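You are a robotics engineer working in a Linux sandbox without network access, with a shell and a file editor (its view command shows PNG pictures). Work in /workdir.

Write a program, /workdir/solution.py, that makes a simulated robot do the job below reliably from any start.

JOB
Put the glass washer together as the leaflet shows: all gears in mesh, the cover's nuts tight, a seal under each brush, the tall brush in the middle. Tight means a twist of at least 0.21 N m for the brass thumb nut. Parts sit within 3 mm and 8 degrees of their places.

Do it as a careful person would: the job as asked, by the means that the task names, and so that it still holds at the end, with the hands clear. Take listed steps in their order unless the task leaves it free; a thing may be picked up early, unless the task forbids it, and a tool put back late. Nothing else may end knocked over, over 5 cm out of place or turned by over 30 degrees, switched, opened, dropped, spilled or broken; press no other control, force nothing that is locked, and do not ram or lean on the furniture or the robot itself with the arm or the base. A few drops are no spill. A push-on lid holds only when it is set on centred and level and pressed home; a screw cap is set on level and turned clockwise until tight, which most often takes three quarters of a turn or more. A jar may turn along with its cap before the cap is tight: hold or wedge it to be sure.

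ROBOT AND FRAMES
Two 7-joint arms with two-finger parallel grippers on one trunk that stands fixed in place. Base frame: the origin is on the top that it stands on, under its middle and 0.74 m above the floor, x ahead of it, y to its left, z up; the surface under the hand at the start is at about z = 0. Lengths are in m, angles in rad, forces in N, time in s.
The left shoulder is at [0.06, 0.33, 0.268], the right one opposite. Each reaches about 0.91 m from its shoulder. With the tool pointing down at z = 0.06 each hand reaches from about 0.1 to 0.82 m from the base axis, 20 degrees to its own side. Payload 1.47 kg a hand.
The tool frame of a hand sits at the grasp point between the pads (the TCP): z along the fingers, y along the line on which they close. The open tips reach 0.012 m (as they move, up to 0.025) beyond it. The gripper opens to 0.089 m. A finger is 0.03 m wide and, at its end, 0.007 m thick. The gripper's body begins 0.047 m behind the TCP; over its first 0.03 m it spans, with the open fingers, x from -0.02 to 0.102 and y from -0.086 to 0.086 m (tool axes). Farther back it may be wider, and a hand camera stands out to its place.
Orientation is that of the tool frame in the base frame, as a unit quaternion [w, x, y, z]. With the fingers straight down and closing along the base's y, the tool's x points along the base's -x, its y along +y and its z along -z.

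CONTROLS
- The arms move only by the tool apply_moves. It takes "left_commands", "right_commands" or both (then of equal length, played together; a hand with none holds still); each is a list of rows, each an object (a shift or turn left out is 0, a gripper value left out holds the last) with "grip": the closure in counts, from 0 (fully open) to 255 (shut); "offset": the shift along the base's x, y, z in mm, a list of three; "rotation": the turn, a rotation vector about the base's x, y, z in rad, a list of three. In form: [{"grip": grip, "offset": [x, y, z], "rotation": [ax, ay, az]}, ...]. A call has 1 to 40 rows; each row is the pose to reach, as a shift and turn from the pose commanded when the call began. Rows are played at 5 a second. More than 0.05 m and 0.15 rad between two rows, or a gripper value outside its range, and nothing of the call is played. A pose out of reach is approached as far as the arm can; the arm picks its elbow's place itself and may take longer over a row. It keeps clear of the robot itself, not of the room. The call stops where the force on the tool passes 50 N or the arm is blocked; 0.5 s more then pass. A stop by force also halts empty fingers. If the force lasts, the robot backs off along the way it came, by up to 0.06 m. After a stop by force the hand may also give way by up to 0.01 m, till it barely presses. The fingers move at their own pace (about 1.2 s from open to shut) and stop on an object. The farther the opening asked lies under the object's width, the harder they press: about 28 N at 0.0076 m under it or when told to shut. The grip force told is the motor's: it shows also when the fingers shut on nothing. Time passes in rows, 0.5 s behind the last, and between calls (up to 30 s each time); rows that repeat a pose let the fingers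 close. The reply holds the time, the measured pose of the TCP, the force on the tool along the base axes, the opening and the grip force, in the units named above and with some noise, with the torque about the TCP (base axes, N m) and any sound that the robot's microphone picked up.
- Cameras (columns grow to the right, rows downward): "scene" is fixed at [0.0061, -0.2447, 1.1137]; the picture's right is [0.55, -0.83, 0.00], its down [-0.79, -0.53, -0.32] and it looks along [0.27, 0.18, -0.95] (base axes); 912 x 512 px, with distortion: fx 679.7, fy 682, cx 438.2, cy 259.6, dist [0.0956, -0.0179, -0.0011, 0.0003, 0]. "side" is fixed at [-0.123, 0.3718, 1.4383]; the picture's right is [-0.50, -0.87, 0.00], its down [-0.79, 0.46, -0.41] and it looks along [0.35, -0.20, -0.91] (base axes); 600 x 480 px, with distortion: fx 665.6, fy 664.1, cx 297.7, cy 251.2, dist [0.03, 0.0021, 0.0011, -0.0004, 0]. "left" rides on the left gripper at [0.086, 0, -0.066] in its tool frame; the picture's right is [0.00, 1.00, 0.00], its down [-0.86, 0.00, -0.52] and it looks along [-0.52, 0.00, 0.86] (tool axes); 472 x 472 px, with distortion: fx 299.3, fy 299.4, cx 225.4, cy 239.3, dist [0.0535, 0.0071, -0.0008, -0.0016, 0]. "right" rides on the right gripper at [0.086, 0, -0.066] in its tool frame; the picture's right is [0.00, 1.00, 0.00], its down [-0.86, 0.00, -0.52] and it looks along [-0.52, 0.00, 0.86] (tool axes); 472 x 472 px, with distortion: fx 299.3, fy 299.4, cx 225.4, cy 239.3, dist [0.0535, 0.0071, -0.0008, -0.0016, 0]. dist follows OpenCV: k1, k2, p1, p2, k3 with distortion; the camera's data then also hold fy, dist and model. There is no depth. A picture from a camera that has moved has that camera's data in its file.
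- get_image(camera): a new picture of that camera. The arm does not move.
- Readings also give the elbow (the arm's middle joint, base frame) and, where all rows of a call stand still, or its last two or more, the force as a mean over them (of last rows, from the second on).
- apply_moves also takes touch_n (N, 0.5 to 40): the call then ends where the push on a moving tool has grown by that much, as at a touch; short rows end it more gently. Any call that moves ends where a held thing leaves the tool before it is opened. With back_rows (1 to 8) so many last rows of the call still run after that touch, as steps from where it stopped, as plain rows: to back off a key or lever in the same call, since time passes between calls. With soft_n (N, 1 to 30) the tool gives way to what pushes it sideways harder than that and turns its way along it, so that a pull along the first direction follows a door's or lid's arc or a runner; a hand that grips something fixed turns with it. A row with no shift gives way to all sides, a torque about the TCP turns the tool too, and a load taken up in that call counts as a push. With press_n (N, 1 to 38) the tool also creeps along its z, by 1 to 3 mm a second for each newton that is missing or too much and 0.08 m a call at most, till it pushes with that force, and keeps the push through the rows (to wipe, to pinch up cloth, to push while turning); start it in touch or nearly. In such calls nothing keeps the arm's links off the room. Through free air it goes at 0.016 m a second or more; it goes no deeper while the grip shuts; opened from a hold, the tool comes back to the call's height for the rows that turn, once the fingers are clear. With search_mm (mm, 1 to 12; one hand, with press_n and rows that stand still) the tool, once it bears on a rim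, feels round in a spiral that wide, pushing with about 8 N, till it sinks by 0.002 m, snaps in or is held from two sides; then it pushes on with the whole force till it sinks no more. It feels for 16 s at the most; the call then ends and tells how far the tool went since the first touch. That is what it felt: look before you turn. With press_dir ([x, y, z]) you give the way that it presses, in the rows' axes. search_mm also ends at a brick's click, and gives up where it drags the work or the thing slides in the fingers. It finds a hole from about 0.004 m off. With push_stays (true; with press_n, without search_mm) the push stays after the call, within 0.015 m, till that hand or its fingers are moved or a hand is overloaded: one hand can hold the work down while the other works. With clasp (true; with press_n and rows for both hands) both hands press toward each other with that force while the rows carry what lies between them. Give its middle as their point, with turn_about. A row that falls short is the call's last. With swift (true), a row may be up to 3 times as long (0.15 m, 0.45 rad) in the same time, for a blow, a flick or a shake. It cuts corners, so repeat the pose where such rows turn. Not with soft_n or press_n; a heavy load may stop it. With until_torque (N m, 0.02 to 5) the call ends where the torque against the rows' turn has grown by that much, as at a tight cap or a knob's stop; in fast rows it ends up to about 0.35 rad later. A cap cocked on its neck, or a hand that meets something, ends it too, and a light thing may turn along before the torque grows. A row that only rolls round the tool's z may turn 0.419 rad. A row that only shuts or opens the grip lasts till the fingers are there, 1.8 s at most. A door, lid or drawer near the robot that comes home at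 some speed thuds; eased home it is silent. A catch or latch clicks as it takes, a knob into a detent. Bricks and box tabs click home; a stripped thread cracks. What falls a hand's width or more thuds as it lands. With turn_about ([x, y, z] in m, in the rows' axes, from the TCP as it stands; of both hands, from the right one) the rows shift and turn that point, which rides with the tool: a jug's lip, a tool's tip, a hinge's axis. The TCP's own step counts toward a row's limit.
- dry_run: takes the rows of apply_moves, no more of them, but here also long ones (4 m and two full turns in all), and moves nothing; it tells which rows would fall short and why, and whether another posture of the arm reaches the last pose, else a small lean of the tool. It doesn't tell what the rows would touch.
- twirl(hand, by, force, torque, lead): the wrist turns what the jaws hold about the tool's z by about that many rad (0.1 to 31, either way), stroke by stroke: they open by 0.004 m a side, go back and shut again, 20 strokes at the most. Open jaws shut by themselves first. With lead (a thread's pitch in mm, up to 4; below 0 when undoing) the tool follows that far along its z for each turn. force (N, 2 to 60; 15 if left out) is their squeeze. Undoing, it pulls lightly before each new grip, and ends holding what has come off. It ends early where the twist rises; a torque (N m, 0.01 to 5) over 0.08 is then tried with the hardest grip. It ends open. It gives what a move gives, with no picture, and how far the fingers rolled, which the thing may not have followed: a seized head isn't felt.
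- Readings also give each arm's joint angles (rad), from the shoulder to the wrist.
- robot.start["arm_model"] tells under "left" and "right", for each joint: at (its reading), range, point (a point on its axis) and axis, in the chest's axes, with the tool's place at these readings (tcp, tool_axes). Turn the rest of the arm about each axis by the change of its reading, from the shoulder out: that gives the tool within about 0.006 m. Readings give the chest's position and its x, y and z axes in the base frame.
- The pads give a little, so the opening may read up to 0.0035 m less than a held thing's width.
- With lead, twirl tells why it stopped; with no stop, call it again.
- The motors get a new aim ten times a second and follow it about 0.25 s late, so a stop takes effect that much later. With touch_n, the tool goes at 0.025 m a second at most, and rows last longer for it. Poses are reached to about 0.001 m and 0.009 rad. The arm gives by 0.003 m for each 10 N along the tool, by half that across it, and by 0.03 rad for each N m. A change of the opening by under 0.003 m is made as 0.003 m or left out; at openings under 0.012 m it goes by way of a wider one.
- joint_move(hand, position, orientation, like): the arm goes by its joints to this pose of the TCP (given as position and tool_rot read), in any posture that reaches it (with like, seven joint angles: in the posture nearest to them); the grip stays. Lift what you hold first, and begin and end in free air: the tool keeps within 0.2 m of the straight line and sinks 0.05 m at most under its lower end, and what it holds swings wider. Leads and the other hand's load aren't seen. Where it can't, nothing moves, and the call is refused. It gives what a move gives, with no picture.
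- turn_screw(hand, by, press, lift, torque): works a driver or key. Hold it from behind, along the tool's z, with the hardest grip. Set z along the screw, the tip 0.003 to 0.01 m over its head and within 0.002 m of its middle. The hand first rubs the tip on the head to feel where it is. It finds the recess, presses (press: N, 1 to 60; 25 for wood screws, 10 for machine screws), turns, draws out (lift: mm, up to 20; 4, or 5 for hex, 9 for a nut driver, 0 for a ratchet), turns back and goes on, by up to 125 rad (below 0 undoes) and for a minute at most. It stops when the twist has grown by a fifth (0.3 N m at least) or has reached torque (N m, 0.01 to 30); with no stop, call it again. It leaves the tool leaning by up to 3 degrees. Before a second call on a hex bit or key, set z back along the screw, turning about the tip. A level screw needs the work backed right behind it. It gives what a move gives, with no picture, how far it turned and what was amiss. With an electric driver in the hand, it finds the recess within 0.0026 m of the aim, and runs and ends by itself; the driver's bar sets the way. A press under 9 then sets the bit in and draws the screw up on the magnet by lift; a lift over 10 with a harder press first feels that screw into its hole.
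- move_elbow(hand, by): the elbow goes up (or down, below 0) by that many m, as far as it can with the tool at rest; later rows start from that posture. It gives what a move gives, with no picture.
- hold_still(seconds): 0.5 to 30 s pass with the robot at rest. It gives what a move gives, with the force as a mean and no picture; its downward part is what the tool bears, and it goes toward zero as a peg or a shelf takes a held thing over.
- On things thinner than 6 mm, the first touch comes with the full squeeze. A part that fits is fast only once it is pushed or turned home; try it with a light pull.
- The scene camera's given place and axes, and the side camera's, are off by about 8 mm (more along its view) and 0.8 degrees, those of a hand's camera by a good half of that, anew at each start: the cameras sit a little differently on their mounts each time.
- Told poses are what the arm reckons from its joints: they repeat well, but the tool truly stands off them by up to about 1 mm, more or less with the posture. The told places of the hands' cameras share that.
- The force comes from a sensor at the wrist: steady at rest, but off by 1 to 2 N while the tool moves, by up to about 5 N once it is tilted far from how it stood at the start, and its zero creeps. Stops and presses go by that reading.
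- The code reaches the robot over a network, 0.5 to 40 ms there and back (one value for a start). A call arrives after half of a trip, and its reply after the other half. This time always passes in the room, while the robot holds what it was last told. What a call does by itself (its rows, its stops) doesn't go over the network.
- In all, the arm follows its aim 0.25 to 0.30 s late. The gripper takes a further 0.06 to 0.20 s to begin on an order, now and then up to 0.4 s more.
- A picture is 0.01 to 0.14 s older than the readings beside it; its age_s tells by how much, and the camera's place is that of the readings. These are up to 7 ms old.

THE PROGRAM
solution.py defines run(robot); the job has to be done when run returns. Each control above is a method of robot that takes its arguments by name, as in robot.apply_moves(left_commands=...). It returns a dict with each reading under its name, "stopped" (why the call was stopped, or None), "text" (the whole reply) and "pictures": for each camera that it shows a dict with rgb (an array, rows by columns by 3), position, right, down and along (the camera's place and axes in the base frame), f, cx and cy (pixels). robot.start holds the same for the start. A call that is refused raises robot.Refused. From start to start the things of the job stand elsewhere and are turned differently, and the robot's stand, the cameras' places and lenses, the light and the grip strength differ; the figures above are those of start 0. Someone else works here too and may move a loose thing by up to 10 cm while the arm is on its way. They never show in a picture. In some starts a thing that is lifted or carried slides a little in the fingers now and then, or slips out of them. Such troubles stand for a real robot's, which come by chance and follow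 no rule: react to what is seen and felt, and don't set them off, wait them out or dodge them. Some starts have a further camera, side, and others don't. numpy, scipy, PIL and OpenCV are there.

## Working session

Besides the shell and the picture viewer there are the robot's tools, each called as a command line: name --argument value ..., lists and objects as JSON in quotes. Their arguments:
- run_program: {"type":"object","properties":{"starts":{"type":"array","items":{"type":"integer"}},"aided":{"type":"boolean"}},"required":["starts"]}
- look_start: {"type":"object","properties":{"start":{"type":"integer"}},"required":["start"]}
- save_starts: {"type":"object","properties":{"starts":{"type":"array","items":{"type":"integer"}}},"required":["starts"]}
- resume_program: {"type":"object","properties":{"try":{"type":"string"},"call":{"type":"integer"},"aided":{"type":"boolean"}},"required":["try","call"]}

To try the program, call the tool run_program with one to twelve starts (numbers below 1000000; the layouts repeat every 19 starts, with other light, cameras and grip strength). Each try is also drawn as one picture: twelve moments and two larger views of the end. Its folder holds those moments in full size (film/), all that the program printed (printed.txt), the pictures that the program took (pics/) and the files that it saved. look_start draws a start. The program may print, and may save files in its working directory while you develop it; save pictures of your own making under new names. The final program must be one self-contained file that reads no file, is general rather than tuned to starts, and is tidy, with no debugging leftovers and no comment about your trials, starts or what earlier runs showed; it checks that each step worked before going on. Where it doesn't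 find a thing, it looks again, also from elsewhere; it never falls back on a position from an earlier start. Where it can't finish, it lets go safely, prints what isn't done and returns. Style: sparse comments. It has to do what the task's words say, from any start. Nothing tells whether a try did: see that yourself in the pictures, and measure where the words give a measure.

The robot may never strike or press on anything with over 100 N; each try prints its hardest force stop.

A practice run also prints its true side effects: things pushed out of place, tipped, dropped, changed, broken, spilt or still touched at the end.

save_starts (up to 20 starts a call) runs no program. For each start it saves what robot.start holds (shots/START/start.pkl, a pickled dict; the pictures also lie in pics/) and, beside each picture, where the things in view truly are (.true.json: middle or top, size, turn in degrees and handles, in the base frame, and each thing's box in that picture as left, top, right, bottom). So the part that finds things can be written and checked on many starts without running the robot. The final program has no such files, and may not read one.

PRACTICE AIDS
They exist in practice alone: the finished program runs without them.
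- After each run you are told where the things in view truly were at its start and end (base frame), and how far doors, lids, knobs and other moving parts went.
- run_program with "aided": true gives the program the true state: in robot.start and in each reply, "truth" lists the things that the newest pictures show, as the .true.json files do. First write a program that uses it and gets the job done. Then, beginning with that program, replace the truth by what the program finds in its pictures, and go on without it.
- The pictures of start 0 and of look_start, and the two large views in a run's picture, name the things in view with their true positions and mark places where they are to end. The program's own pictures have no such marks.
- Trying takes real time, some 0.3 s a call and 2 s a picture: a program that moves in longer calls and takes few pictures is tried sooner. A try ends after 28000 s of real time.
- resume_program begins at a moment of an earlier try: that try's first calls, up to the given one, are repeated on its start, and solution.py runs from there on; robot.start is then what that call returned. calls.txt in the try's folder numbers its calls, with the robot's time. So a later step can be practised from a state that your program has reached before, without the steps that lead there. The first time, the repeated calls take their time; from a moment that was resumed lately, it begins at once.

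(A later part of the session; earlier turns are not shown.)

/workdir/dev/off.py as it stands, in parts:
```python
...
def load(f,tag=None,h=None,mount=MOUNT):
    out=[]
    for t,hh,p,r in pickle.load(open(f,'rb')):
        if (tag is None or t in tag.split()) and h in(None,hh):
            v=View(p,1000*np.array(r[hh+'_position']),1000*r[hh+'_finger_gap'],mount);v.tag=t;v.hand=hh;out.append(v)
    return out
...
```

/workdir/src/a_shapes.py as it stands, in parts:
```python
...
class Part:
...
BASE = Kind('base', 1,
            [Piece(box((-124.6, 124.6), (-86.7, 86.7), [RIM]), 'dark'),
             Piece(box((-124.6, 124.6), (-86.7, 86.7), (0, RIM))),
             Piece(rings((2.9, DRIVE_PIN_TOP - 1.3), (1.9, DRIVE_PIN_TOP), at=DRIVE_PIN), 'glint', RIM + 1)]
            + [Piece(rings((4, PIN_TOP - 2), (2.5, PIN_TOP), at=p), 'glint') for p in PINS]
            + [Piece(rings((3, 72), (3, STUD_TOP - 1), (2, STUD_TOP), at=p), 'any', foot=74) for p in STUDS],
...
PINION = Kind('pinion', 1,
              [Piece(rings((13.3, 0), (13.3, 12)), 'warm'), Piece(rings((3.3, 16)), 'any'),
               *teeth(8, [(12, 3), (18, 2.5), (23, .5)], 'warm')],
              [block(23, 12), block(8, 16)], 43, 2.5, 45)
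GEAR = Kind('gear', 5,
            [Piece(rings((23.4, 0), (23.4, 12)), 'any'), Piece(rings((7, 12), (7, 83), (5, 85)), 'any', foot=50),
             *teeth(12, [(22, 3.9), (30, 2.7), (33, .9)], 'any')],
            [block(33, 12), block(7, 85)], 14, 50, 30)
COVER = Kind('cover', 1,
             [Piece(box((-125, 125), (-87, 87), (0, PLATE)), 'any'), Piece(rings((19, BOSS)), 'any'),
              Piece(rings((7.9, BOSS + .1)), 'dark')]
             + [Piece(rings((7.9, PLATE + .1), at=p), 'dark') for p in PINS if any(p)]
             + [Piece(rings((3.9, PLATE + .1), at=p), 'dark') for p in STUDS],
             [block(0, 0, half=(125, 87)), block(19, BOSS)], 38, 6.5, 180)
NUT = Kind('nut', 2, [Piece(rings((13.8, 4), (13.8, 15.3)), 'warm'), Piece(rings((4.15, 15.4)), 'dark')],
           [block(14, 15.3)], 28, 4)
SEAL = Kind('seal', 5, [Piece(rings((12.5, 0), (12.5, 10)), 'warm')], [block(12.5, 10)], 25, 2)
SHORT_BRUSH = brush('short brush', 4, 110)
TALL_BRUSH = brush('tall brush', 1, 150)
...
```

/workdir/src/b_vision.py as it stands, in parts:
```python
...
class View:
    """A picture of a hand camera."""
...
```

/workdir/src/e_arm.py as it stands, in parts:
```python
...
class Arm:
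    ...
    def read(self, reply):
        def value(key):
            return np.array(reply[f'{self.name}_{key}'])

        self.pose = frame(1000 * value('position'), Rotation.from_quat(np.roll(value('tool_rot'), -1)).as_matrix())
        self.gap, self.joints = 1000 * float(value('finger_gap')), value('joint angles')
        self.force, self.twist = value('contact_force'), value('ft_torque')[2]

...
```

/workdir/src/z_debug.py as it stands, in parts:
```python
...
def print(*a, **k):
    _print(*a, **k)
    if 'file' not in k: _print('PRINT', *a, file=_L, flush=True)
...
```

```bash
cd /workdir && cat src/d_bench.py src/e_arm.py; cat dev/off.py dev/build.py
```

```text
# ---------------------------------------------------------------- the bench

NICHE_WIDTH, NICHE_FRONT, NICHE_HEIGHT = 490, 300, 602  # room that the arms may count on, before they see more


class Bench:
    """What is known to stand where."""

    def __init__(self):
        self.base = None
        self.loose = []
        self.fitted = []  # posed in the frame of the base
        self.trays = []

    def assembly(self):
        return [Part(part.kind, self.base.pose @ part.pose) for part in self.fitted]

    def parts(self):
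        return ([self.base] if self.base else []) + self.assembly() + self.loose

    def support(self, pose):
        on_tray = any((abs(carry(inverse(at), pose[:3, 3]))[:2] < half).all() for at, half in self.trays)
        return TRAY_TOP if on_tray else 0

    def extent(self, side):
        """How far to the left (1) or right (-1) there is room."""
        edges = [side * carry(at, box((-w, w), (-h, h), [0]))[:, 1] for at, (w, h) in self.trays]
        return max([NICHE_WIDTH] + [edge.max() + 170 for edge in edges])

    def crowding(self, tools, discs, margin, without=None):
        """A cost for each tool pose, for coming near known things or low over unknown ground."""
        groups = [(at, [block(0, -99, half=half), *rim(half[0] - 4, half[1] - 4, 4, 14)]) for at, half in self.trays]
        groups += [(p.pose, p.kind.blocks if p is not without else [block(p.kind.radius, -99)]) for p in self.parts()]
        groups += [(upright(0, 0), [block(70, 600), block(56, 330, (60, 330)), block(56, 330, (60, -330))])]
        points = tools[:, None, :3, 3] + discs[:, :3] @ tools[:, :3, :3].transpose(0, 2, 1)
        cost, outside = np.zeros(len(tools)), np.inf
        for pose, blocks in groups:
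            local = carry(inverse(pose), points)
            for x, y, w, h, radius, top in blocks:
                beside = length(np.maximum(abs(local[..., :2] - (x, y)) - (w, h), 0)) - radius
                outside = np.minimum(outside, beside)
                clearance = np.maximum(beside - discs[:, 3], local[..., 2] - top).min(1)
                cost += np.maximum(1 - clearance / margin, 0) ** 2 * 10
        unknown = np.interp(outside + np.minimum(discs[:, 3], 26), (15, 35, 70, 300), (-99, 120, 135, 170))
        return cost + np.maximum(unknown - points[..., 2], 0).max(1) / 8


# ---------------------------------------------------------------- the arms

WIDE = 88.9


class Arm:
    def __init__(self, robot, name, bench):
        self.robot, self.name, self.bench = robot, name, bench
        self.side = 1 if name == 'left' else -1
        model = {key: np.array(value) for key, value in robot.start['arm_model'][name].items()}
        chest = frame(1000 * np.array(robot.start['chest position']), np.array(robot.start['chest axes']).T)
        self.axes = model['axis'] @ chest[:3, :3].T
        self.pivots = carry(chest, 1000 * model['point'])
        self.home = chest @ frame(1000 * model['tcp'], model['tool_axes'].T)
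        self.home_joints, self.limits = model['at'], model['range'].T
        self.shoulder = self.pivots[0]
        self.mount = MOUNT
        self.load = None  # posed in the tool frame
        self.read(robot.start)
        self.aim = self.pose

    def read(self, reply):
        def value(key):
            return np.array(reply[f'{self.name}_{key}'])

        self.pose = frame(1000 * value('position'), Rotation.from_quat(np.roll(value('tool_rot'), -1)).as_matrix())
        self.gap, self.joints = 1000 * float(value('finger_gap')), value('joint angles')
        self.force, self.twist = value('contact_force'), value('ft_torque')[2]

    def chain(self, joints):
        """Tool poses, joint axes and pivots for rows of joint angles."""
        link, axes, pivots = np.tile(np.eye(4), (len(joints), 1, 1)), [], []
        for axis, pivot, angles in zip(self.axes, self.pivots, (joints - self.home_joints).T):
            axes.append(link[:, :3, :3] @ axis)
            pivots.append(link[:, :3, :3] @ pivot + link[:, :3, 3])
            link[:, :3, :3] = link[:, :3, :3] @ Rotation.from_rotvec(np.outer(angles, axis)).as_matrix()
            link[:, :3, 3] = pivots[-1] - link[:, :3, :3] @ pivot
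        return link @ self.home, np.stack(axes, 1), np.stack(pivots, 1)

    def solve(self, joints, goals, rounds, free=1):
        """Follows the goals with the least change of the joints; also gives what is left and the last Jacobian."""
        for _ in range(rounds):
            tools, axes, pivots = self.chain(joints)
            turns = Rotation.from_matrix(goals[:, :3, :3] @ tools[:, :3, :3].transpose(0, 2, 1)).as_rotvec()
            error = np.c_[(goals - tools)[:, :3, 3] / 300, turns]
            slopes = np.dstack([np.cross(axes, tools[:, None, :3, 3] - pivots) / 300, axes]).transpose(0, 2, 1) * free
            back = slopes.transpose(0, 2, 1)
            step = (back @ np.linalg.solve(slopes @ back + 1e-4 * np.eye(6), error[..., None]))[..., 0]
            joints = joints + step / np.maximum(abs(step).max(1, keepdims=True) / .3, 1)
        return joints, 300 * length(error), slopes

    def strain(self, joints):
        """A cost for each posture, for leaving the room or nearing a joint's end."""
        tools, axes, pivots = self.chain(joints)
        elbow, wrist = pivots[:, 3], pivots[:, 5]
        forearm = axes[:, 4] * np.sign(((elbow - wrist) * axes[:, 4]).sum(1, keepdims=True))
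        balls = [(elbow - 55 * axes[:, 3], 58), (elbow + 15 * axes[:, 3], 58),
                 *[(wrist + d * forearm, 48) for d in (0, 60, 120, 180)],
                 *[(tools[:, :3] @ (x, 0, z, 1), r) for x, z, r in ((0, -235, 45), (0, -60, 90), (90, -66, 25))]]
        extents, cost = (self.bench.extent(1), self.bench.extent(-1)), 0
        for centre, radius in balls:
            x, y, z = centre.T
            ahead, above = x - NICHE_FRONT, z - NICHE_HEIGHT
            shelf = np.maximum(np.minimum(ahead, above), 0) - np.hypot(np.minimum(ahead, 0), np.minimum(above, 0))
            cost = np.maximum(cost, radius + np.max([shelf, y - extents[0], -y - extents[1]], 0))
        beyond = np.maximum(self.limits[0] - joints, joints - self.limits[1]).max(1)
        return cost + 200 * np.maximum(beyond + .15, 0)

    def postures(self, goals, rises=()):
        """For each tool pose, the best way to hold the elbow for it and for rises from it, and its cost."""
        way = np.sign(self.axes[0, 2])
        outward = azimuth((goals[:, :3, 3] - 250 * goals[:, :3, 2] - self.shoulder).T)
        joints = np.tile([0, -.2, 0, 2.2, 0, 1.2, 0], (len(goals), 1))
        joints[:, 0] = way * np.radians(outward)
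        joints[:, 6] = -way * np.radians(wrap(azimuth(goals[:, :3, 1].T) + 90 - outward))
        joints, _, _ = self.solve(joints, goals, 12, np.arange(7) != 2)
        count, goals, joints = len(goals), np.tile(goals, (2, 1, 1)), np.tile(joints, (2, 1))
        swing, options = np.outer(np.repeat([1, -1], count), np.eye(7)[2]), []
        for step in range(13):
            joints, miss, slopes = self.solve(joints, goals, 3)
            reached = [(joints, miss)] + [self.solve(joints, raised(goals, rise), 4)[:2] for rise in rises]
            cost = np.max([self.strain(angles) + np.maximum(short - 1, 0) for angles, short in reached], 0)
            options += [np.c_[cost + .4 * step, joints].reshape(2, count, 8)]
            idle = np.linalg.svd(slopes)[2][:, -1]
            swing = idle * np.where((idle * swing).sum(1, keepdims=True) < 0, -1, 1)
            joints = joints + .22 * swing
        options = np.vstack(options)
        best = options[options[..., 0].argmin(0), np.arange(count)]
        return best[:, 1:], best[:, 0] + best[:, 7] ** 2 / 3

    def discs(self):
        discs = hand_discs(self.gap)
        if self.load:
            ends = carry(self.load.pose, [(0, 0, 0), (0, 0, self.load.kind.height)])
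            discs = np.vstack([discs, np.c_[ends, [self.load.kind.radius] * 2]])
        return discs

    def route(self, goal, dip):
        """Postures to swing through: from above where the tool is to above the goal."""
        def hazard(stops):
            joints = np.vstack([np.linspace(a, b, 22) for a, b in zip(stops, stops[1:])])
            tools = self.chain(joints)[0]
            costs = self.strain(joints) + 2 * self.bench.crowding(tools, self.discs(), 14)
            return costs.max() - min(costs[0], present) + costs.mean() / 2 + tools[:, 2, 3].mean() / 60 + len(stops)

        present = self.strain(self.joints[None])[0]
        ends = np.vstack([self.joints, self.postures(goal[None], (-dip, np.clip(240 - goal[2, 3], 0, 80)))[0]])
        heights = range(70, 390, 20)
        lifts = np.array([at_height(end, max(z, end[2, 3])) for z in heights for end in (self.pose, goal)])
        routes = list(self.solve(np.tile(ends, (len(heights), 1)), lifts, 7)[0].reshape(-1, 2, 7))
        best = min(routes, key=hazard)
        if hazard(best) > 10:
            middles = self.chain(np.mean(routes, 1))[0]
            detours = [(stops, at_height(frame((x, 0, 0)) @ middle, max(z, 200, goal[2, 3])))
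                       for stops, middle, z in zip(routes, middles, heights) for x in (-120, -60, 0, 90)]
            vias = self.postures(np.array([pose for _, pose in detours]))[0]
            best = min([best] + [np.insert(stops, 1, via, 0) for (stops, _), via in zip(detours, vias)], key=hazard)
        return best, hazard(best)

    def command(self, control, **arguments):
        """Runs a control; tells whether it ended at a touch."""
        try:
            reply = getattr(self.robot, control)(**arguments)
        except self.robot.Refused as refusal:
            raise Trouble(f'the {self.name} arm refused a move: {refusal}') from None
        self.read(reply)
        stopped = reply['stopped'] or ''
        if stopped:
            self.aim = self.pose
        if any(words in stopped for words in ('blocked', 'its limit', 'left the tool')):
            raise Trouble(stopped)
        return bool(stopped)

    def follow(self, poses, gap=None, **options):
        rows = [{'offset': (pose - self.aim)[:3, 3].tolist(), 'rotation': turn_between(self.aim, pose).tolist()}
                for pose in poses]
        if gap is not None:
            rows[0]['grip'] = float(np.clip(255 * (1 - gap / WIDE), 0, 255))
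        touched = self.command('apply_moves', **{f'{self.name}_commands': rows}, **options)
        if not touched:
            self.aim = poses[-1]
        return touched

    def line(self, goal, step=35, **options):
        shift, swing = (goal - self.aim)[:3, 3], turn_between(self.aim, goal)
        count = min(int(max(length(shift) / step, length(swing) / .14)) + 1, 40)
        return self.follow([nudged(self.aim, np.r_[shift, 1000 * swing] * k / count) for k in range(1, count + 1)],
                           **options)

    def rise(self, by, **options):
        self.line(raised(self.aim, by), **options)

    def lower(self, z, force, step=3):
        """Goes straight down to a height or a touch; gives the height reached."""
        start = self.aim
        if self.line(at_height(start, z), step, touch_n=force):
            self.aim = at_height(start, self.pose[2, 3])
        return self.pose[2, 3]

    def grip(self, gap):
        self.follow([self.aim], gap)

    def swing(self, joints, goal):
        self.command('joint_move', hand=self.name, position=(goal[:3, 3] / 1000).tolist(), like=joints.tolist(),
                     orientation=np.roll(Rotation.from_matrix(goal[:3, :3]).as_quat(), 1).tolist())
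        self.aim = goal if length((goal - self.pose)[:3, 3]) < 3 else self.pose

    def travel(self, goal, gap=None, dip=0):
        """Goes to a pose, in a posture from which the tool can sink by the dip."""
        stops, hazard = self.route(goal, dip)
        if hazard > 60:
            raise Trouble(f'the {self.name} arm has no clear way')
        tools = self.chain(stops)[0]
        tools[-1] = at_height(goal, max(tools[-1, 2, 3] - 1, goal[2, 3]))
        if tools[0, 2, 3] > self.pose[2, 3] + 3:
            self.line(at_height(self.aim, tools[0, 2, 3]))
        for joints, tool in zip(stops[1:], tools[1:]):
            self.swing(joints, tool)
        if length((goal - self.aim)[:3, 3]) > .5 or (gap is not None and abs(gap - self.gap) > 3):
            self.line(goal, gap=gap)

    def settle(self, goal, point):
        """Goes to a pose nearby, and trims the aim till a point that rides with the tool is where it should be."""
        self.line(goal, 15)
        for _ in range(2):
            error = (carry(goal, point) - carry(self.pose, point)) * (1, 1, 0)
            if length(error) < .75:
                break
            self.line(frame(error) @ self.aim)

    def look(self):
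        self.command('hold_still', seconds=.5)
        picture = self.robot.get_image(camera=self.name)['pictures'][self.name]
        return View(picture, self.pose[:3, 3], self.gap, self.mount)
# offline helpers: loads src into this namespace
import glob,json,pickle,sys,time
for f in sorted(glob.glob('/workdir/src/[a-y]_*.py')): exec(compile(open(f).read(),f,'exec'))
np.set_printoptions(precision=2,suppress=True,linewidth=190)
LOGS={int(f.split('start')[1].split('/')[0]):f for f in sorted(glob.glob('/workdir/runs/00[89]_start*/log.pkl'))}
def load(f,tag=None,h=None,mount=MOUNT):
    out=[]
    for t,hh,p,r in pickle.load(open(f,'rb')):
        if (tag is None or t in tag.split()) and h in(None,hh):
            v=View(p,1000*np.array(r[hh+'_position']),1000*r[hh+'_finger_gap'],mount);v.tag=t;v.hand=hh;out.append(v)
    return out
NAMES={'glass washer base':BASE,'gear cover':COVER,'orange drive pinion':PINION,'white brush gear':GEAR,'shaft seal':SEAL,'short brush':SHORT_BRUSH}
def truth(s):
    D={}
    for f in glob.glob(f'/workdir/shots/{s%19}/pics/*.true.json'):
        j=json.load(open(f)); j=j['things'] if isinstance(j,dict) else j
        for t in j:
            c=np.array(t['centre'])*1000;k=NAMES[t['name']]
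            D[tuple(c.round())]=Part(k,upright(c[0],c[1],0 if k is BASE else 5*(c[2]-k.height/2>2.5),t['yaw']))
    return list(D.values())
def tw(M):
    D=inverse(MOUNT)@M;return np.r_[D[:3,3],1000*turn_between(np.eye(4),D)]
def overlay(v,parts,S=2,crop=None,hand=True,text=''):
    im=cv2.resize(np.clip(v.rgb[:,:,::-1],0,255).astype(np.uint8),None,fx=S,fy=S,interpolation=cv2.INTER_CUBIC)
    L=v.layers(parts)
    for pcs,pose in [(p.kind.pieces,p.pose) for p in parts]+hand*[(finger_pieces(v.gap),v.tool)]:
        z=pose[2,3]
        for pc,X,p,n in v.outlines(pcs,inverse(v.camera)@pose,z,L):
            l=z+pc.level;free=(sample(L,p+2*n,np.inf)<l-.05)&(sample(L,p-1.5*n,np.inf)<l+.05)
            for q in p[free]: cv2.circle(im,tuple(int(a) for a in (q+.5)*S),int(S>3),(255,0,255) if pc.contrast else (255,255,0),-1)
    if crop is not None:
        c=v.project(np.array([crop[0]],float))[0]*S;im=cv2.getRectSubPix(im,(crop[1],)*2,tuple(float(a) for a in np.clip(c,0,472*S-1)))
    im=im[::-1,::-1].copy();cv2.putText(im,text,(4,16),0,.55,(0,255,255),2);return im
def mont(ims,cols,out='/tmp/a.png'):
    ims=list(ims)
    while len(ims)%cols: ims.append(ims[0]*0)
    cv2.imwrite(out,np.vstack([np.hstack(ims[i:i+cols]) for i in range(0,len(ims),cols)]))
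def fulltruth(s):
    T=truth(s);P=[p for p in T if p.kind is PINION][0];b=[p for p in T if p.kind is SHORT_BRUSH and p.position[0]>380][0]
    a=azimuth(b.position-P.position)-azimuth([140,194.5]);u=toward(a-90)
    return T+[Part(NUT,frame(b.position+u*d)) for d in(72,128)]+[Part(TALL_BRUSH,frame(b.position+u*200))]
try: MOUNTS=pickle.load(open('/workdir/dev/mounts.pkl','rb'))
except Exception: pass
import glob,sys
files=sorted(glob.glob('/workdir/src/[a-y]_*.py'))+([] if 'final' in sys.argv else ['/workdir/src/z_debug.py'])+[a for a in sys.argv[1:] if a.endswith('.py')]
s=''.join(open(f).read() for f in files);compile(s,'solution.py','exec');open('/workdir/solution.py','w').write(s);print(len(s.splitlines()),'lines')
```

View /workdir/start0/pics/000_scene.png

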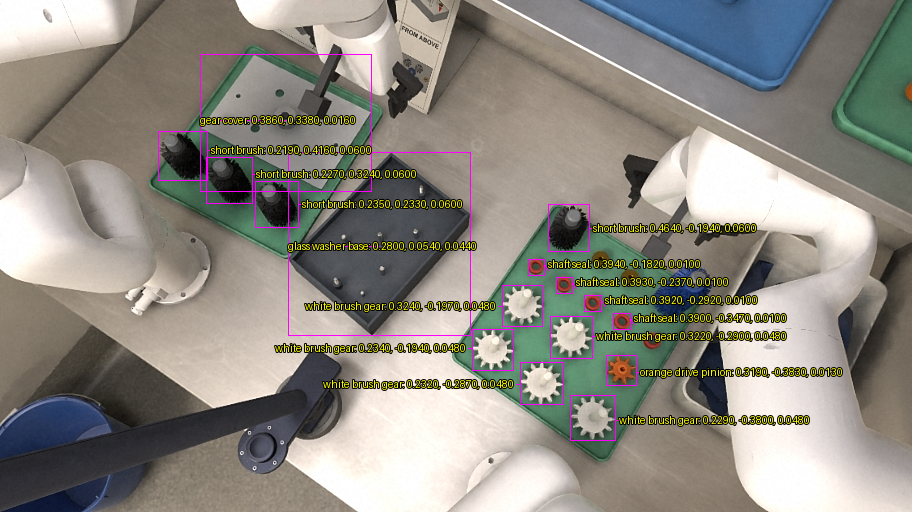

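```bash
cd /workdir && python dev/build.py
```

```text
1206 lines
```

run_program --starts '[19,33,35,26,22,20]'

```text
start 19: the program ran to its end; ended at 165 s after 143 calls; force stops 0; side effects: none; picture: runs/010_start19/film.png
truly, at the start (base frame, m): glass washer base middle [0.28, 0.054, 0.044], turned 173.0 degrees; gear cover middle [0.386, 0.338, 0.016], turned -85.0 degrees; orange drive pinion middle [0.319, -0.383, 0.013], turned -92.0 degrees; white brush gear middle [0.234, -0.195, 0.048], turned -92.0 degrees; shaft seal middle [0.394, -0.182, 0.01], turned -92.0 degrees; short brush middle [0.219, 0.416, 0.06], turned -85.0 degrees; white brush gear middle [0.231, -0.288, 0.048], turned -92.0 degrees; shaft seal middle [0.393, -0.237, 0.01], turned -92.0 degrees; short brush middle [0.227, 0.324, 0.06], turned -85.0 degrees; white brush gear middle [0.229, -0.381, 0.048], turned -92.0 degrees; shaft seal middle [0.391, -0.292, 0.01], turned -92.0 degrees; short brush middle [0.235, 0.233, 0.06], turned -85.0 degrees; white brush gear middle [0.324, -0.197, 0.048], turned -92.0 degrees; shaft seal middle [0.39, -0.347, 0.01], turned -92.0 degrees; short brush middle [0.464, -0.194, 0.06], turned -92.0 degrees; white brush gear middle [0.321, -0.29, 0.048], turned -92.0 degrees
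truly, at the end (base frame, m): glass washer base middle [0.28, 0.054, 0.044], turned 173.0 degrees; gear cover middle [0.386, 0.338, 0.016], turned -85.0 degrees; orange drive pinion middle [0.319, -0.383, 0.013], turned -92.0 degrees; white brush gear middle [0.234, -0.195, 0.048], turned -92.0 degrees; shaft seal middle [0.394, -0.182, 0.01], turned -92.0 degrees; short brush middle [0.219, 0.416, 0.06], turned -85.0 degrees; white brush gear middle [0.231, -0.288, 0.048], turned -92.0 degrees; shaft seal middle [0.393, -0.237, 0.01], turned -92.0 degrees; short brush middle [0.227, 0.324, 0.06], turned -85.0 degrees; white brush gear middle [0.229, -0.381, 0.048], turned -92.0 degrees; shaft seal middle [0.391, -0.292, 0.01], turned -92.0 degrees; short brush middle [0.235, 0.233, 0.06], turned -85.0 degrees; white brush gear middle [0.324, -0.197, 0.048], turned -92.0 degrees; shaft seal middle [0.39, -0.347, 0.01], turned -92.0 degrees; short brush middle [0.464, -0.194, 0.06], turned -92.0 degrees; white brush gear middle [0.321, -0.29, 0.048], turned -92.0 degrees
Trying again: the base is not in sight
Trying again: the base is not in sight
Trying again: the base is not in sight
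Trying again: the base is not in sight
Stopped: the base is not in sight
sim 165 s, real 210 s, cpu 12 s

start 33: the program ran to its end; ended at 428 s after 307 calls; force stops 0; side effects: none; picture: runs/010_start33/film.png
truly, at the start (base frame, m): glass washer base middle [0.293, 0.147, 0.044], turned -91.0 degrees; gear cover middle [0.366, 0.478, 0.016], turned -90.0 degrees; orange drive pinion middle [0.28, -0.234, 0.013], turned -90.0 degrees; white brush gear middle [0.19, -0.048, 0.048], turned -90.0 degrees; shaft seal middle [0.35, -0.031, 0.01], turned -90.0 degrees; short brush middle [0.017, 0.455, 0.055], turned -100.0 degrees; white brush gear middle [0.19, -0.141, 0.048], turned -90.0 degrees; shaft seal middle [0.35, -0.086, 0.01], turned -90.0 degrees; short brush middle [0.206, 0.478, 0.06], turned -90.0 degrees; white brush gear middle [0.19, -0.234, 0.048], turned -90.0 degrees; shaft seal middle [0.35, -0.141, 0.01], turned -90.0 degrees; short brush middle [0.206, 0.386, 0.06], turned -90.0 degrees; white brush gear middle [0.28, -0.048, 0.048], turned -90.0 degrees; shaft seal middle [0.35, -0.196, 0.01], turned -90.0 degrees; short brush middle [0.42, -0.041, 0.06], turned -90.0 degrees; white brush gear middle [0.28, -0.141, 0.048], turned -90.0 degrees
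truly, at the end (base frame, m): glass washer base middle [0.293, 0.147, 0.044], turned -91.0 degrees; gear cover middle [0.366, 0.478, 0.016], turned -90.0 degrees; orange drive pinion middle [0.331, 0.057, 0.058], turned 15.0 degrees; white brush gear middle [0.566, 0.056, 0.043], turned -113.0 degrees; shaft seal middle [0.35, -0.031, 0.01], turned -90.0 degrees; short brush middle [0.017, 0.455, 0.055], turned -100.0 degrees; white brush gear middle [0.37, 0.27, 0.075], turned -14.0 degrees; shaft seal middle [0.35, -0.086, 0.01], turned -90.0 degrees; short brush middle [0.206, 0.478, 0.06], turned -90.0 degrees; white brush gear middle [0.333, 0.105, 0.093], turned -58.0 degrees; shaft seal middle [0.35, -0.141, 0.01], turned -90.0 degrees; short brush middle [0.206, 0.386, 0.06], turned -90.0 degrees; white brush gear middle [0.336, 0.188, 0.103], turned -107.0 degrees; shaft seal middle [0.35, -0.196, 0.01], turned -90.0 degrees; short brush middle [0.42, -0.041, 0.06], turned -90.0 degrees; white brush gear middle [0.293, 0.147, 0.093], turned -46.0 degrees
Trying again: the gear is not in the hand as it should be
Trying again: the gear does not go on
Trying again: the gear is not in the hand as it should be
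Trying again: stopped (left hand): the arm was blocked; the commanded pose is now the measured one
Stopped: stopped (left hand): the arm was blocked (forearm on something outside); the commanded pose is now the measured one
sim 428 s, real 766 s, cpu 68 s

start 35: the program ran to its end; ended at 366 s after 265 calls; force stops 0; side effects: none; picture: runs/010_start35/film.png
truly, at the start (base frame, m): glass washer base middle [0.34, -0.075, 0.044], turned -95.0 degrees; gear cover middle [0.415, 0.219, 0.016], turned -90.0 degrees; orange drive pinion middle [0.33, -0.484, 0.013], turned -90.0 degrees; white brush gear middle [0.24, -0.298, 0.048], turned -90.0 degrees; shaft seal middle [0.4, -0.281, 0.01], turned -90.0 degrees; short brush middle [0.09, 0.207, 0.055], turned 55.0 degrees; white brush gear middle [0.24, -0.391, 0.048], turned -90.0 degrees; shaft seal middle [0.4, -0.336, 0.01], turned -90.0 degrees; short brush middle [0.283, 0.283, 0.06], turned 93.0 degrees; shaft seal middle [0.4, -0.391, 0.01], turned -90.0 degrees; short brush middle [0.255, 0.127, 0.06], turned -90.0 degrees; white brush gear middle [0.33, -0.298, 0.048], turned -90.0 degrees; shaft seal middle [0.4, -0.446, 0.01], turned -90.0 degrees; short brush middle [0.47, -0.291, 0.06], turned -90.0 degrees; white brush gear middle [0.33, -0.391, 0.048], turned -90.0 degrees; shaft seal middle [0.4, -0.501, 0.01], turned -90.0 degrees
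truly, at the end (base frame, m): glass washer base middle [0.34, -0.075, 0.044], turned -95.0 degrees; gear cover middle [0.341, -0.074, 0.079], turned -95.0 degrees; orange drive pinion middle [0.373, -0.167, 0.058], turned 2.0 degrees; white brush gear middle [0.303, -0.03, 0.093], turned -35.0 degrees; shaft seal middle [0.4, -0.281, 0.01], turned -90.0 degrees; short brush middle [0.09, 0.207, 0.055], turned 55.0 degrees; white brush gear middle [0.385, -0.037, 0.093], turned 2.0 degrees; shaft seal middle [0.4, -0.336, 0.01], turned -90.0 degrees; short brush middle [0.283, 0.283, 0.06], turned 93.0 degrees; white brush gear middle [0.378, -0.119, 0.093], turned -87.0 degrees; shaft seal middle [0.4, -0.391, 0.01], turned -90.0 degrees; short brush middle [0.255, 0.127, 0.06], turned -90.0 degrees; white brush gear middle [0.296, -0.112, 0.093], turned -35.0 degrees; shaft seal middle [0.4, -0.446, 0.01], turned -90.0 degrees; short brush middle [0.47, -0.291, 0.06], turned -90.0 degrees; white brush gear middle [0.34, -0.075, 0.093], turned -24.0 degrees
Trying again: the fingers met something at the nut
Trying again: the fingers met something at the nut
Trying again: the fingers met something at the nut
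Trying again: the fingers met something at the nut
Stopped: the fingers met something at the nut
sim 366 s, real 607 s, cpu 52 s

start 26: the program ran to its end; ended at 428 s after 285 calls; force stops 0; side effects: none; picture: runs/010_start26/film.png
truly, at the start (base frame, m): glass washer base middle [0.389, 0.051, 0.044], turned 0.0 degrees; gear cover middle [0.399, 0.37, 0.016], turned -87.0 degrees; orange drive pinion middle [0.378, -0.329, 0.013], turned -87.0 degrees; white brush gear middle [0.279, -0.148, 0.048], turned -87.0 degrees; shaft seal middle [0.438, -0.123, 0.01], turned -87.0 degrees; short brush middle [0.156, 0.38, 0.055], turned -102.0 degrees; white brush gear middle [0.284, -0.241, 0.048], turned -87.0 degrees; shaft seal middle [0.441, -0.178, 0.01], turned -87.0 degrees; short brush middle [0.239, 0.362, 0.06], turned -87.0 degrees; shaft seal middle [0.444, -0.233, 0.01], turned -87.0 degrees; short brush middle [0.244, 0.27, 0.06], turned -87.0 degrees; white brush gear middle [0.369, -0.143, 0.048], turned -87.0 degrees; shaft seal middle [0.446, -0.288, 0.01], turned -87.0 degrees; short brush middle [0.509, -0.13, 0.06], turned -87.0 degrees; white brush gear middle [0.374, -0.236, 0.048], turned -87.0 degrees; shaft seal middle [0.449, -0.343, 0.01], turned -87.0 degrees
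truly, at the end (base frame, m): glass washer base middle [0.389, 0.051, 0.044], turned 0.0 degrees; gear cover middle [0.399, 0.37, 0.016], turned -87.0 degrees; orange drive pinion middle [0.478, 0.091, 0.058], turned 83.0 degrees; white brush gear middle [0.279, -0.148, 0.048], turned -87.0 degrees; shaft seal middle [0.438, -0.123, 0.01], turned -87.0 degrees; short brush middle [0.156, 0.38, 0.055], turned -102.0 degrees; white brush gear middle [0.284, -0.241, 0.048], turned -87.0 degrees; shaft seal middle [0.441, -0.178, 0.01], turned -87.0 degrees; short brush middle [0.239, 0.362, 0.06], turned -87.0 degrees; white brush gear middle [0.172, -0.398, 0.043], turned 70.0 degrees; shaft seal middle [0.444, -0.233, 0.01], turned -87.0 degrees; short brush middle [0.244, 0.27, 0.06], turned -87.0 degrees; white brush gear middle [0.369, -0.143, 0.048], turned -87.0 degrees; shaft seal middle [0.446, -0.288, 0.01], turned -87.0 degrees; short brush middle [0.509, -0.13, 0.06], turned -87.0 degrees; white brush gear middle [0.374, -0.236, 0.048], turned -87.0 degrees
Trying again: the pinion does not go on
Trying again: no pinion is in sight
Trying again: no pinion is in sight
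Trying again: no pinion is in sight
Stopped: no pinion is in sight
sim 428 s, real 619 s, cpu 114 s

start 22: the program ran to its end; ended at 883 s after 583 calls; force stops 0; side effects: none; picture: runs/010_start22/film.png
truly, at the start (base frame, m): glass washer base middle [0.321, 0.128, 0.044], turned -160.0 degrees; gear cover middle [0.398, 0.428, 0.016], turned -91.0 degrees; orange drive pinion middle [0.389, -0.27, 0.013], turned -85.0 degrees; white brush gear middle [0.284, -0.092, 0.048], turned -85.0 degrees; shaft seal middle [0.442, -0.062, 0.01], turned -85.0 degrees; short brush middle [0.154, 0.519, 0.055], turned -20.0 degrees; white brush gear middle [0.292, -0.185, 0.048], turned -85.0 degrees; shaft seal middle [0.447, -0.117, 0.01], turned -85.0 degrees; short brush middle [0.238, 0.43, 0.06], turned -91.0 degrees; white brush gear middle [0.252, -0.383, 0.043], turned -102.0 degrees; shaft seal middle [0.451, -0.172, 0.01], turned -85.0 degrees; short brush middle [0.237, 0.338, 0.06], turned -91.0 degrees; white brush gear middle [0.374, -0.085, 0.048], turned -85.0 degrees; shaft seal middle [0.455, -0.227, 0.01], turned -85.0 degrees; short brush middle [0.513, -0.067, 0.06], turned -85.0 degrees; white brush gear middle [0.381, -0.177, 0.048], turned -85.0 degrees
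truly, at the end (base frame, m): glass washer base middle [0.321, 0.128, 0.044], turned -160.0 degrees; gear cover middle [0.322, 0.127, 0.079], turned -160.0 degrees; white brush gear middle [0.346, 0.18, 0.093], turned -63.0 degrees; shaft seal middle [0.357, 0.092, 0.078], turned 70.0 degrees; short brush middle [0.154, 0.519, 0.055], turned -20.0 degrees; white brush gear middle [0.321, 0.127, 0.093], turned -34.0 degrees; shaft seal middle [0.316, 0.097, 0.085], turned -37.0 degrees; short brush middle [0.238, 0.43, 0.06], turned -91.0 degrees; white brush gear middle [0.297, 0.075, 0.093], turned -59.0 degrees; shaft seal middle [0.288, 0.092, 0.078], turned 108.0 degrees; short brush middle [0.237, 0.338, 0.06], turned -91.0 degrees; white brush gear middle [0.269, 0.152, 0.093], turned -33.0 degrees; shaft seal middle [0.298, 0.076, 0.132], turned -36.0 degrees; short brush middle [0.513, -0.067, 0.06], turned -85.0 degrees; white brush gear middle [0.374, 0.103, 0.093], turned -63.0 degrees; shaft seal middle [0.46, -0.282, 0.01], turned -85.0 degrees
Trying again: the fingers missed the gear
Trying again: the nut does not go on
Trying again: the seal is not in the hand as it should be
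Trying again: the seal is not in the hand as it should be
Trying again: the seal is not in the hand as it should be
Trying again: stopped in row 1 (right hand): the held thing left the tool; the commanded pose is now the measured one
Stopped: the seal is not in the hand as it should be
sim 883 s, real 2371 s, cpu 94 s

start 20: the program ran to its end; ended at 160 s after 143 calls; force stops 0; side effects: none; picture: runs/010_start20/film.png
truly, at the start (base frame, m): glass washer base middle [0.307, 0.024, 0.044], turned 163.0 degrees; gear cover middle [0.418, 0.332, 0.016], turned -89.0 degrees; orange drive pinion middle [0.337, -0.367, 0.013], turned -84.0 degrees; white brush gear middle [0.228, -0.192, 0.048], turned -84.0 degrees; shaft seal middle [0.386, -0.158, 0.01], turned -84.0 degrees; white brush gear middle [0.238, -0.284, 0.048], turned -84.0 degrees; shaft seal middle [0.392, -0.213, 0.01], turned -84.0 degrees; white brush gear middle [0.165, -0.435, 0.043], turned -6.0 degrees; shaft seal middle [0.397, -0.268, 0.01], turned -84.0 degrees; short brush middle [0.261, 0.236, 0.06], turned -89.0 degrees; white brush gear middle [0.318, -0.182, 0.048], turned -84.0 degrees; shaft seal middle [0.403, -0.322, 0.01], turned -84.0 degrees; short brush middle [0.457, -0.161, 0.06], turned -84.0 degrees; white brush gear middle [0.328, -0.275, 0.048], turned -84.0 degrees; shaft seal middle [0.408, -0.377, 0.01], turned -84.0 degrees; tall brush middle [0.477, -0.36, 0.08], turned -84.0 degrees
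truly, at the end (base frame, m): glass washer base middle [0.307, 0.024, 0.044], turned 163.0 degrees; gear cover middle [0.418, 0.332, 0.016], turned -89.0 degrees; orange drive pinion middle [0.337, -0.367, 0.013], turned -84.0 degrees; white brush gear middle [0.228, -0.192, 0.048], turned -84.0 degrees; shaft seal middle [0.386, -0.158, 0.01], turned -84.0 degrees; short brush middle [0.256, 0.42, 0.06], turned -89.0 degrees; white brush gear middle [0.238, -0.284, 0.048], turned -84.0 degrees; shaft seal middle [0.392, -0.213, 0.01], turned -84.0 degrees; short brush middle [0.258, 0.328, 0.06], turned -89.0 degrees; white brush gear middle [0.165, -0.435, 0.043], turned -6.0 degrees; shaft seal middle [0.397, -0.268, 0.01], turned -84.0 degrees; short brush middle [0.261, 0.236, 0.06], turned -89.0 degrees; white brush gear middle [0.318, -0.182, 0.048], turned -84.0 degrees; shaft seal middle [0.403, -0.322, 0.01], turned -84.0 degrees; short brush middle [0.457, -0.161, 0.06], turned -84.0 degrees; white brush gear middle [0.328, -0.275, 0.048], turned -84.0 degrees
Trying again: the base is not in sight
Trying again: the base is not in sight
Trying again: the base is not in sight
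Trying again: the base is not in sight
Stopped: the base is not in sight
sim 160 s, real 207 s, cpu 11 s
```

```bash
cd /workdir; ls runs/010_start19 runs/010_start19/pics | head -30; cut -c1-200 runs/010_start19/log.txt | head -40; head -20 runs/010_start19/calls.txt
```

```text
runs/010_start19:
calls.txt
film
film.png
log.txt
pics
printed.txt
solution.py
views.pkl

runs/010_start19/pics:
000_left.json
000_left.png
000_right.json
000_right.png
000_scene.json
000_scene.png
000_side.json
000_side.png
007_left.json
007_left.png
011_left.json
011_left.png
015_right.json
015_right.png
019_right.json
019_right.png
024_left.json
024_left.png
027_left.json
  ROUTE hazard 8.7 stops 3 [-0.   -0.48 -0.    2.49  0.    1.13 -0.  ]
1 2.4 (3) l park/travel [321.8 193.9 229.3] h-90.0/0.2 gap 88.7 g 0.1 F [ 0.3  0.6 -0.4] M 0.000 q [ 0.48 -0.62 -0.    2.58  0.    1.18 -1.09] st 0  
2 4.3 (5) l park/travel [390.4 330.7 229.6] h-0.2/-0.2 gap 88.7 g 0.0 F [-0.5  0.6 -0.4] M -0.010 q [-0.01 -0.48  0.    2.49  0.01  1.13 -0.01] st 0  
  ROUTE hazard 7.7 stops 2 [ 0.   -0.48 -0.    2.49  0.    1.13  0.  ]
3 8.3 (10) r park/travel [ 390.2 -329.9  230.3] h0.2/0.1 gap 88.7 g 0.1 F [0.1 0.2 0.2] M 0.000 q [-0.03 -0.48  0.02  2.49  0.01  1.13 -0.01] st 0  
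  ROUTE hazard 6.5 stops 2 [ 0.05 -1.02  0.    2.74 -0.02  0.99  0.05]
4 9.8 (11) l get_bearings/overview/travel [359.8 320.3 300.3] h-0.0/25.0 gap 88.7 g 0.1 F [ 0.4  0.6 -0.2] M -0.070 q [ 0.04 -1.02  0.    2.74 -0.02  0.99  0.05] st 0  
5 10.8 (12) l get_bearings/overview [359.8 320.1 299.8] h-0.0/25.0 gap 88.7 g 0.0 F [ 0.1  0.4 -0.4] M -0.050 q [ 0.04 -1.02  0.    2.74 -0.02  0.99  0.05] st 0  
  MOUNT [-0.78  4.08 -1.41] [0.22 1.71 7.  ]
  ROUTE hazard 7.4 stops 2 [ 0.79 -0.62 -0.    2.5  -0.37  0.97  0.96]
7 12.8 (15) l get_bearings/overview/travel [359.6 109.4 300. ] h0.0/25.0 gap 88.7 g 0.0 F [ 0.3  1.1 -0.8] M -0.090 q [ 0.75 -0.62  0.04  2.5  -0.35  0.97  0.94] st 0  
8 13.9 (16) l get_bearings/overview [359.9 110.2 300.3] h-0.1/25.0 gap 88.7 g 0.0 F [ 0.1  1.  -0.6] M -0.100 q [ 0.75 -0.62  0.03  2.5  -0.35  0.97  0.94] st 0  
  ROUTE hazard 6.4 stops 2 [-0.   -0.48 -0.    2.49  0.    1.13 -0.  ]
10 15.8 (19) l get_bearings/overview/use/park/travel [390.  330.6 229.4] h0.0/0.0 gap 88.7 g 0.1 F [ 0.1  0.2 -0.7] M -0.010 q [ 0.   -0.48 -0.    2.49  0.    1.13 -0.  ] st 0  
  ROUTE hazard 6.5 stops 2 [ 0.05 -1.03 -0.    2.74 -0.02  0.99  0.06]
11 17.2 (21) r get_bearings/overview/travel [ 359.8 -319.7  300.1] h-0.1/25.1 gap 88.7 g 0.1 F [0.2 0.  0. ] M 0.000 q [ 0.04 -1.03  0.    2.74 -0.02  0.99  0.05] st 0  
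12 18.2 (22) r get_bearings/overview [ 359.9 -319.7  300. ] h-0.1/25.0 gap 88.7 g 0.0 F [ 0.2  0.  -0.2] M -0.010 q [ 0.04 -1.02  0.    2.74 -0.02  0.99  0.05] st 0  
  MOUNT [2.08 2.52 2.39] [ 0.49 -2.22 -3.96]
  ROUTE hazard 7.0 stops 2 [ 0.51 -0.64  0.23  2.52 -0.18  0.93  0.8 ]
14 20.7 (26) r get_bearings/overview/travel [ 360.  -110.6  299.7] h-0.0/25.0 gap 88.7 g 0.0 F [ 0.3  0.1 -0.2] M 0.000 q [ 0.51 -0.64  0.23  2.52 -0.18  0.93  0.81] st 0  
15 21.7 (27) r get_bearings/overview [ 360.  -110.6  299.7] h-0.0/25.0 gap 88.7 g 0.0 F [ 0.5  0.  -0.1] M 0.010 q [ 0.51 -0.64  0.23  2.52 -0.18  0.93  0.81] st 0  
  ROUTE hazard 6.4 stops 2 [ 0.   -0.48 -0.    2.49  0.    1.13  0.  ]
17 24.9 (32) r get_bearings/overview/use/park/travel [ 389.5 -329.   230.7] h-0.1/-0.1 gap 88.7 g 0.1 F [0.1 0.1 0.1] M 0.000 q [ 0.   -0.48  0.    2.49 -0.    1.14  0.01] st 0  
  ROUTE hazard 6.4 stops 2 [ 0.03 -0.68  0.    2.58 -0.02  0.8   0.04]
18 26.0 (33) l get_bearings/overview/travel [439.8 320.2 299.8] h0.2/24.8 gap 88.7 g 0.1 F [ 0.2  0.8 -0.6] M -0.080 q [ 0.03 -0.67  0.    2.57 -0.02  0.81  0.05] st 0  
19 27.1 (35) l get_bearings/overview [439.9 320.3 300. ] h0.2/25.0 gap 88.7 g 0.1 F [-0.1  0.8 -0.4] M -0.080 q [ 0.03 -0.67  0.    2.57 -0.02  0.81  0.04] st 0  
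  ROUTE hazard 7.0 stops 2 [ 0.63 -0.4  -0.    2.35 -0.34  0.85  0.81]
21 28.9 (37) l get_bearings/overview/travel [440.  109.7 299.8] h-0.1/25.0 gap 88.7 g 0.1 F [-0.1  0.4 -0.2] M -0.050 q [ 0.61 -0.4   0.01  2.35 -0.33  0.85  0.8 ] st 0  
22 29.9 (38) l get_bearings/overview [440.2 110.  299.8] h0.0/25.0 gap 88.7 g 0.1 F [-0.1  0.4 -0.1] M -0.040 q [ 0.61 -0.4   0.01  2.36 -0.33  0.85  0.8 ] st 0  
  ROUTE hazard 6.4 stops 2 [-0.   -0.48 -0.    2.49  0.    1.13 -0.  ]
24 31.7 (41) l get_bearings/overview/use/park/travel [389.8 330.6 229.8] h0.2/0.1 gap 88.7 g 0.1 F [-0.3  0.   0.1] M 0.000 q [ 0.   -0.48 -0.    2.49  0.    1.13  0.  ] st 0  
  ROUTE hazard 6.4 stops 2 [ 0.03 -0.68  0.    2.58 -0.02  0.8   0.04]
25 32.9 (42) r get_bearings/overview/travel [ 439.9 -319.1  300.2] h-0.2/25.0 gap 88.7 g 0.1 F [0. 0. 0.] M 0.000 q [ 0.01 -0.68  0.02  2.58 -0.    0.81  0.04] st 0  
26 33.9 (43) r get_bearings/overview [ 439.9 -319.3  300. ] h-0.2/25.1 gap 88.7 g 0.0 F [0. 0. 0.] M 0.010 q [ 0.01 -0.68  0.02  2.58  0.    0.81  0.04] st 0  
  ROUTE hazard 7.0 stops 2 [ 0.63 -0.4   0.    2.35 -0.34  0.85  0.81]
28 36.4 (47) r get_bearings/overview/travel [ 440.1 -110.6  300.3] h0.1/24.8 gap 88.7 g 0.0 F [0.1 0.  0.1] M 0.000 q [ 0.61 -0.4   0.01  2.35 -0.33  0.86  0.8 ] st 0  
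29 37.4 (48) r get_bearings/overview [ 440.1 -110.6  300.3] h0.1/24.8 gap 88.7 g 0.1 F [ 0.2 -0.1  0.2] M 0.000 q [ 0.61 -0.4   0.01  2.35 -0.33  0.86  0.8 ] st 0  
PRINT Trying again: the base is not in sight
  ROUTE hazard 6.4 stops 2 [ 0.   -0.48 -0.    2.49  0.    1.13  0.  ]
31 39.6 (51) r get_bearings/overview/use/park/travel [ 389.9 -330.8  230.3] h-0.2/0.1 gap 88.7 g 0.1 F [0.4 0.1 0.2] M 0.000 q [ 0.   -0.48 -0.01  2.49  0.    1.13  0.  ] st 0  
1 2.4 s joint_move
2 4.3 s joint_move
3 8.3 s joint_move
4 9.8 s joint_move
5 10.8 s hold_still
6 10.8 s get_image
7 12.8 s joint_move
8 13.9 s hold_still
9 13.9 s get_image
10 15.8 s joint_move
11 17.2 s joint_move
12 18.2 s hold_still
13 18.2 s get_image
14 20.7 s joint_move
15 21.7 s hold_still
16 21.7 s get_image
17 24.9 s joint_move
18 26.0 s joint_move
19 27.1 s hold_still
20 27.1 s get_image
```

```bash
cd /workdir && cat >> dev/off.py <<'EOF'
KINDS={k.name:k for k in (BASE,PINION,GEAR,COVER,NUT,SEAL,SHORT_BRUSH,TALL_BRUSH)}
def _part(p): return p and Part(KINDS[p[0]],p[1])
def rundir(s): return s if isinstance(s,str) else sorted(glob.glob(f'/workdir/runs/*_start{s}'))[-1]
def views(s,ns=None,tag=None):
    d=rundir(s);out={}
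    for r in pickle.load(open(d+'/views.pkl','rb')):
        if (ns is not None and r['n'] not in ns) or (tag and tag not in r['tag']): continue
        f=f"{d}/pics/{r['n']:03d}_{r['hand']}"
        try: p=json.load(open(f+'.json'))
        except FileNotFoundError: print('no',f);continue
        p['rgb']=cv2.imread(f+'.png')[:,:,::-1]
        v=View(p,r['position'],r['gap'],r['mount']);v.n=r['n'];v.tag=r['tag'];v.hand=r['hand'];v.r=r
        v.parts=[_part(q) for q in r['parts']];v.load=_part(r['load']);v.fitted=[_part(q) for q in r['fitted']];v.trays=r['trays'];out[v.n]=v
    return out
EOF
cat > /tmp/t.py <<'EOF'
exec(open('/workdir/dev/off.py').read())
ims=[]
for s in (19,20):
    V=list(views(s,(6,9,13,16)).values())
    print(len(V))
EOF
export OMP_NUM_THREADS=1 OPENBLAS_NUM_THREADS=1; python /tmp/t.py; ls runs/010_start19/pics/*.png | head -20; grep get_image runs/010_start19/calls.txt | head; ls runs/010_start22/pics/*.png | wc -l; grep -c get_image runs/010_start22/calls.txt
```

```text
no /workdir/runs/010_start19/pics/006_left
no /workdir/runs/010_start19/pics/009_left
no /workdir/runs/010_start19/pics/013_right
no /workdir/runs/010_start19/pics/016_right
0
no /workdir/runs/010_start20/pics/006_left
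no /workdir/runs/010_start20/pics/009_left
no /workdir/runs/010_start20/pics/013_right
1
runs/010_start19/pics/000_left.png
runs/010_start19/pics/000_right.png
runs/010_start19/pics/000_scene.png
runs/010_start19/pics/000_side.png
runs/010_start19/pics/007_left.png
runs/010_start19/pics/011_left.png
runs/010_start19/pics/015_right.png
runs/010_start19/pics/019_right.png
runs/010_start19/pics/024_left.png
runs/010_start19/pics/027_left.png
runs/010_start19/pics/032_right.png
runs/010_start19/pics/036_right.png
runs/010_start19/pics/040_left.png
runs/010_start19/pics/044_left.png
runs/010_start19/pics/049_right.png
runs/010_start19/pics/052_right.png
runs/010_start19/pics/057_left.png
runs/010_start19/pics/061_left.png
runs/010_start19/pics/065_right.png
runs/010_start19/pics/069_right.png
6 10.8 s get_image
9 13.9 s get_image
13 18.2 s get_image
16 21.7 s get_image
20 27.1 s get_image
23 29.9 s get_image
27 33.9 s get_image
30 37.4 s get_image
34 42.1 s get_image
37 45.0 s get_image
100
97
```

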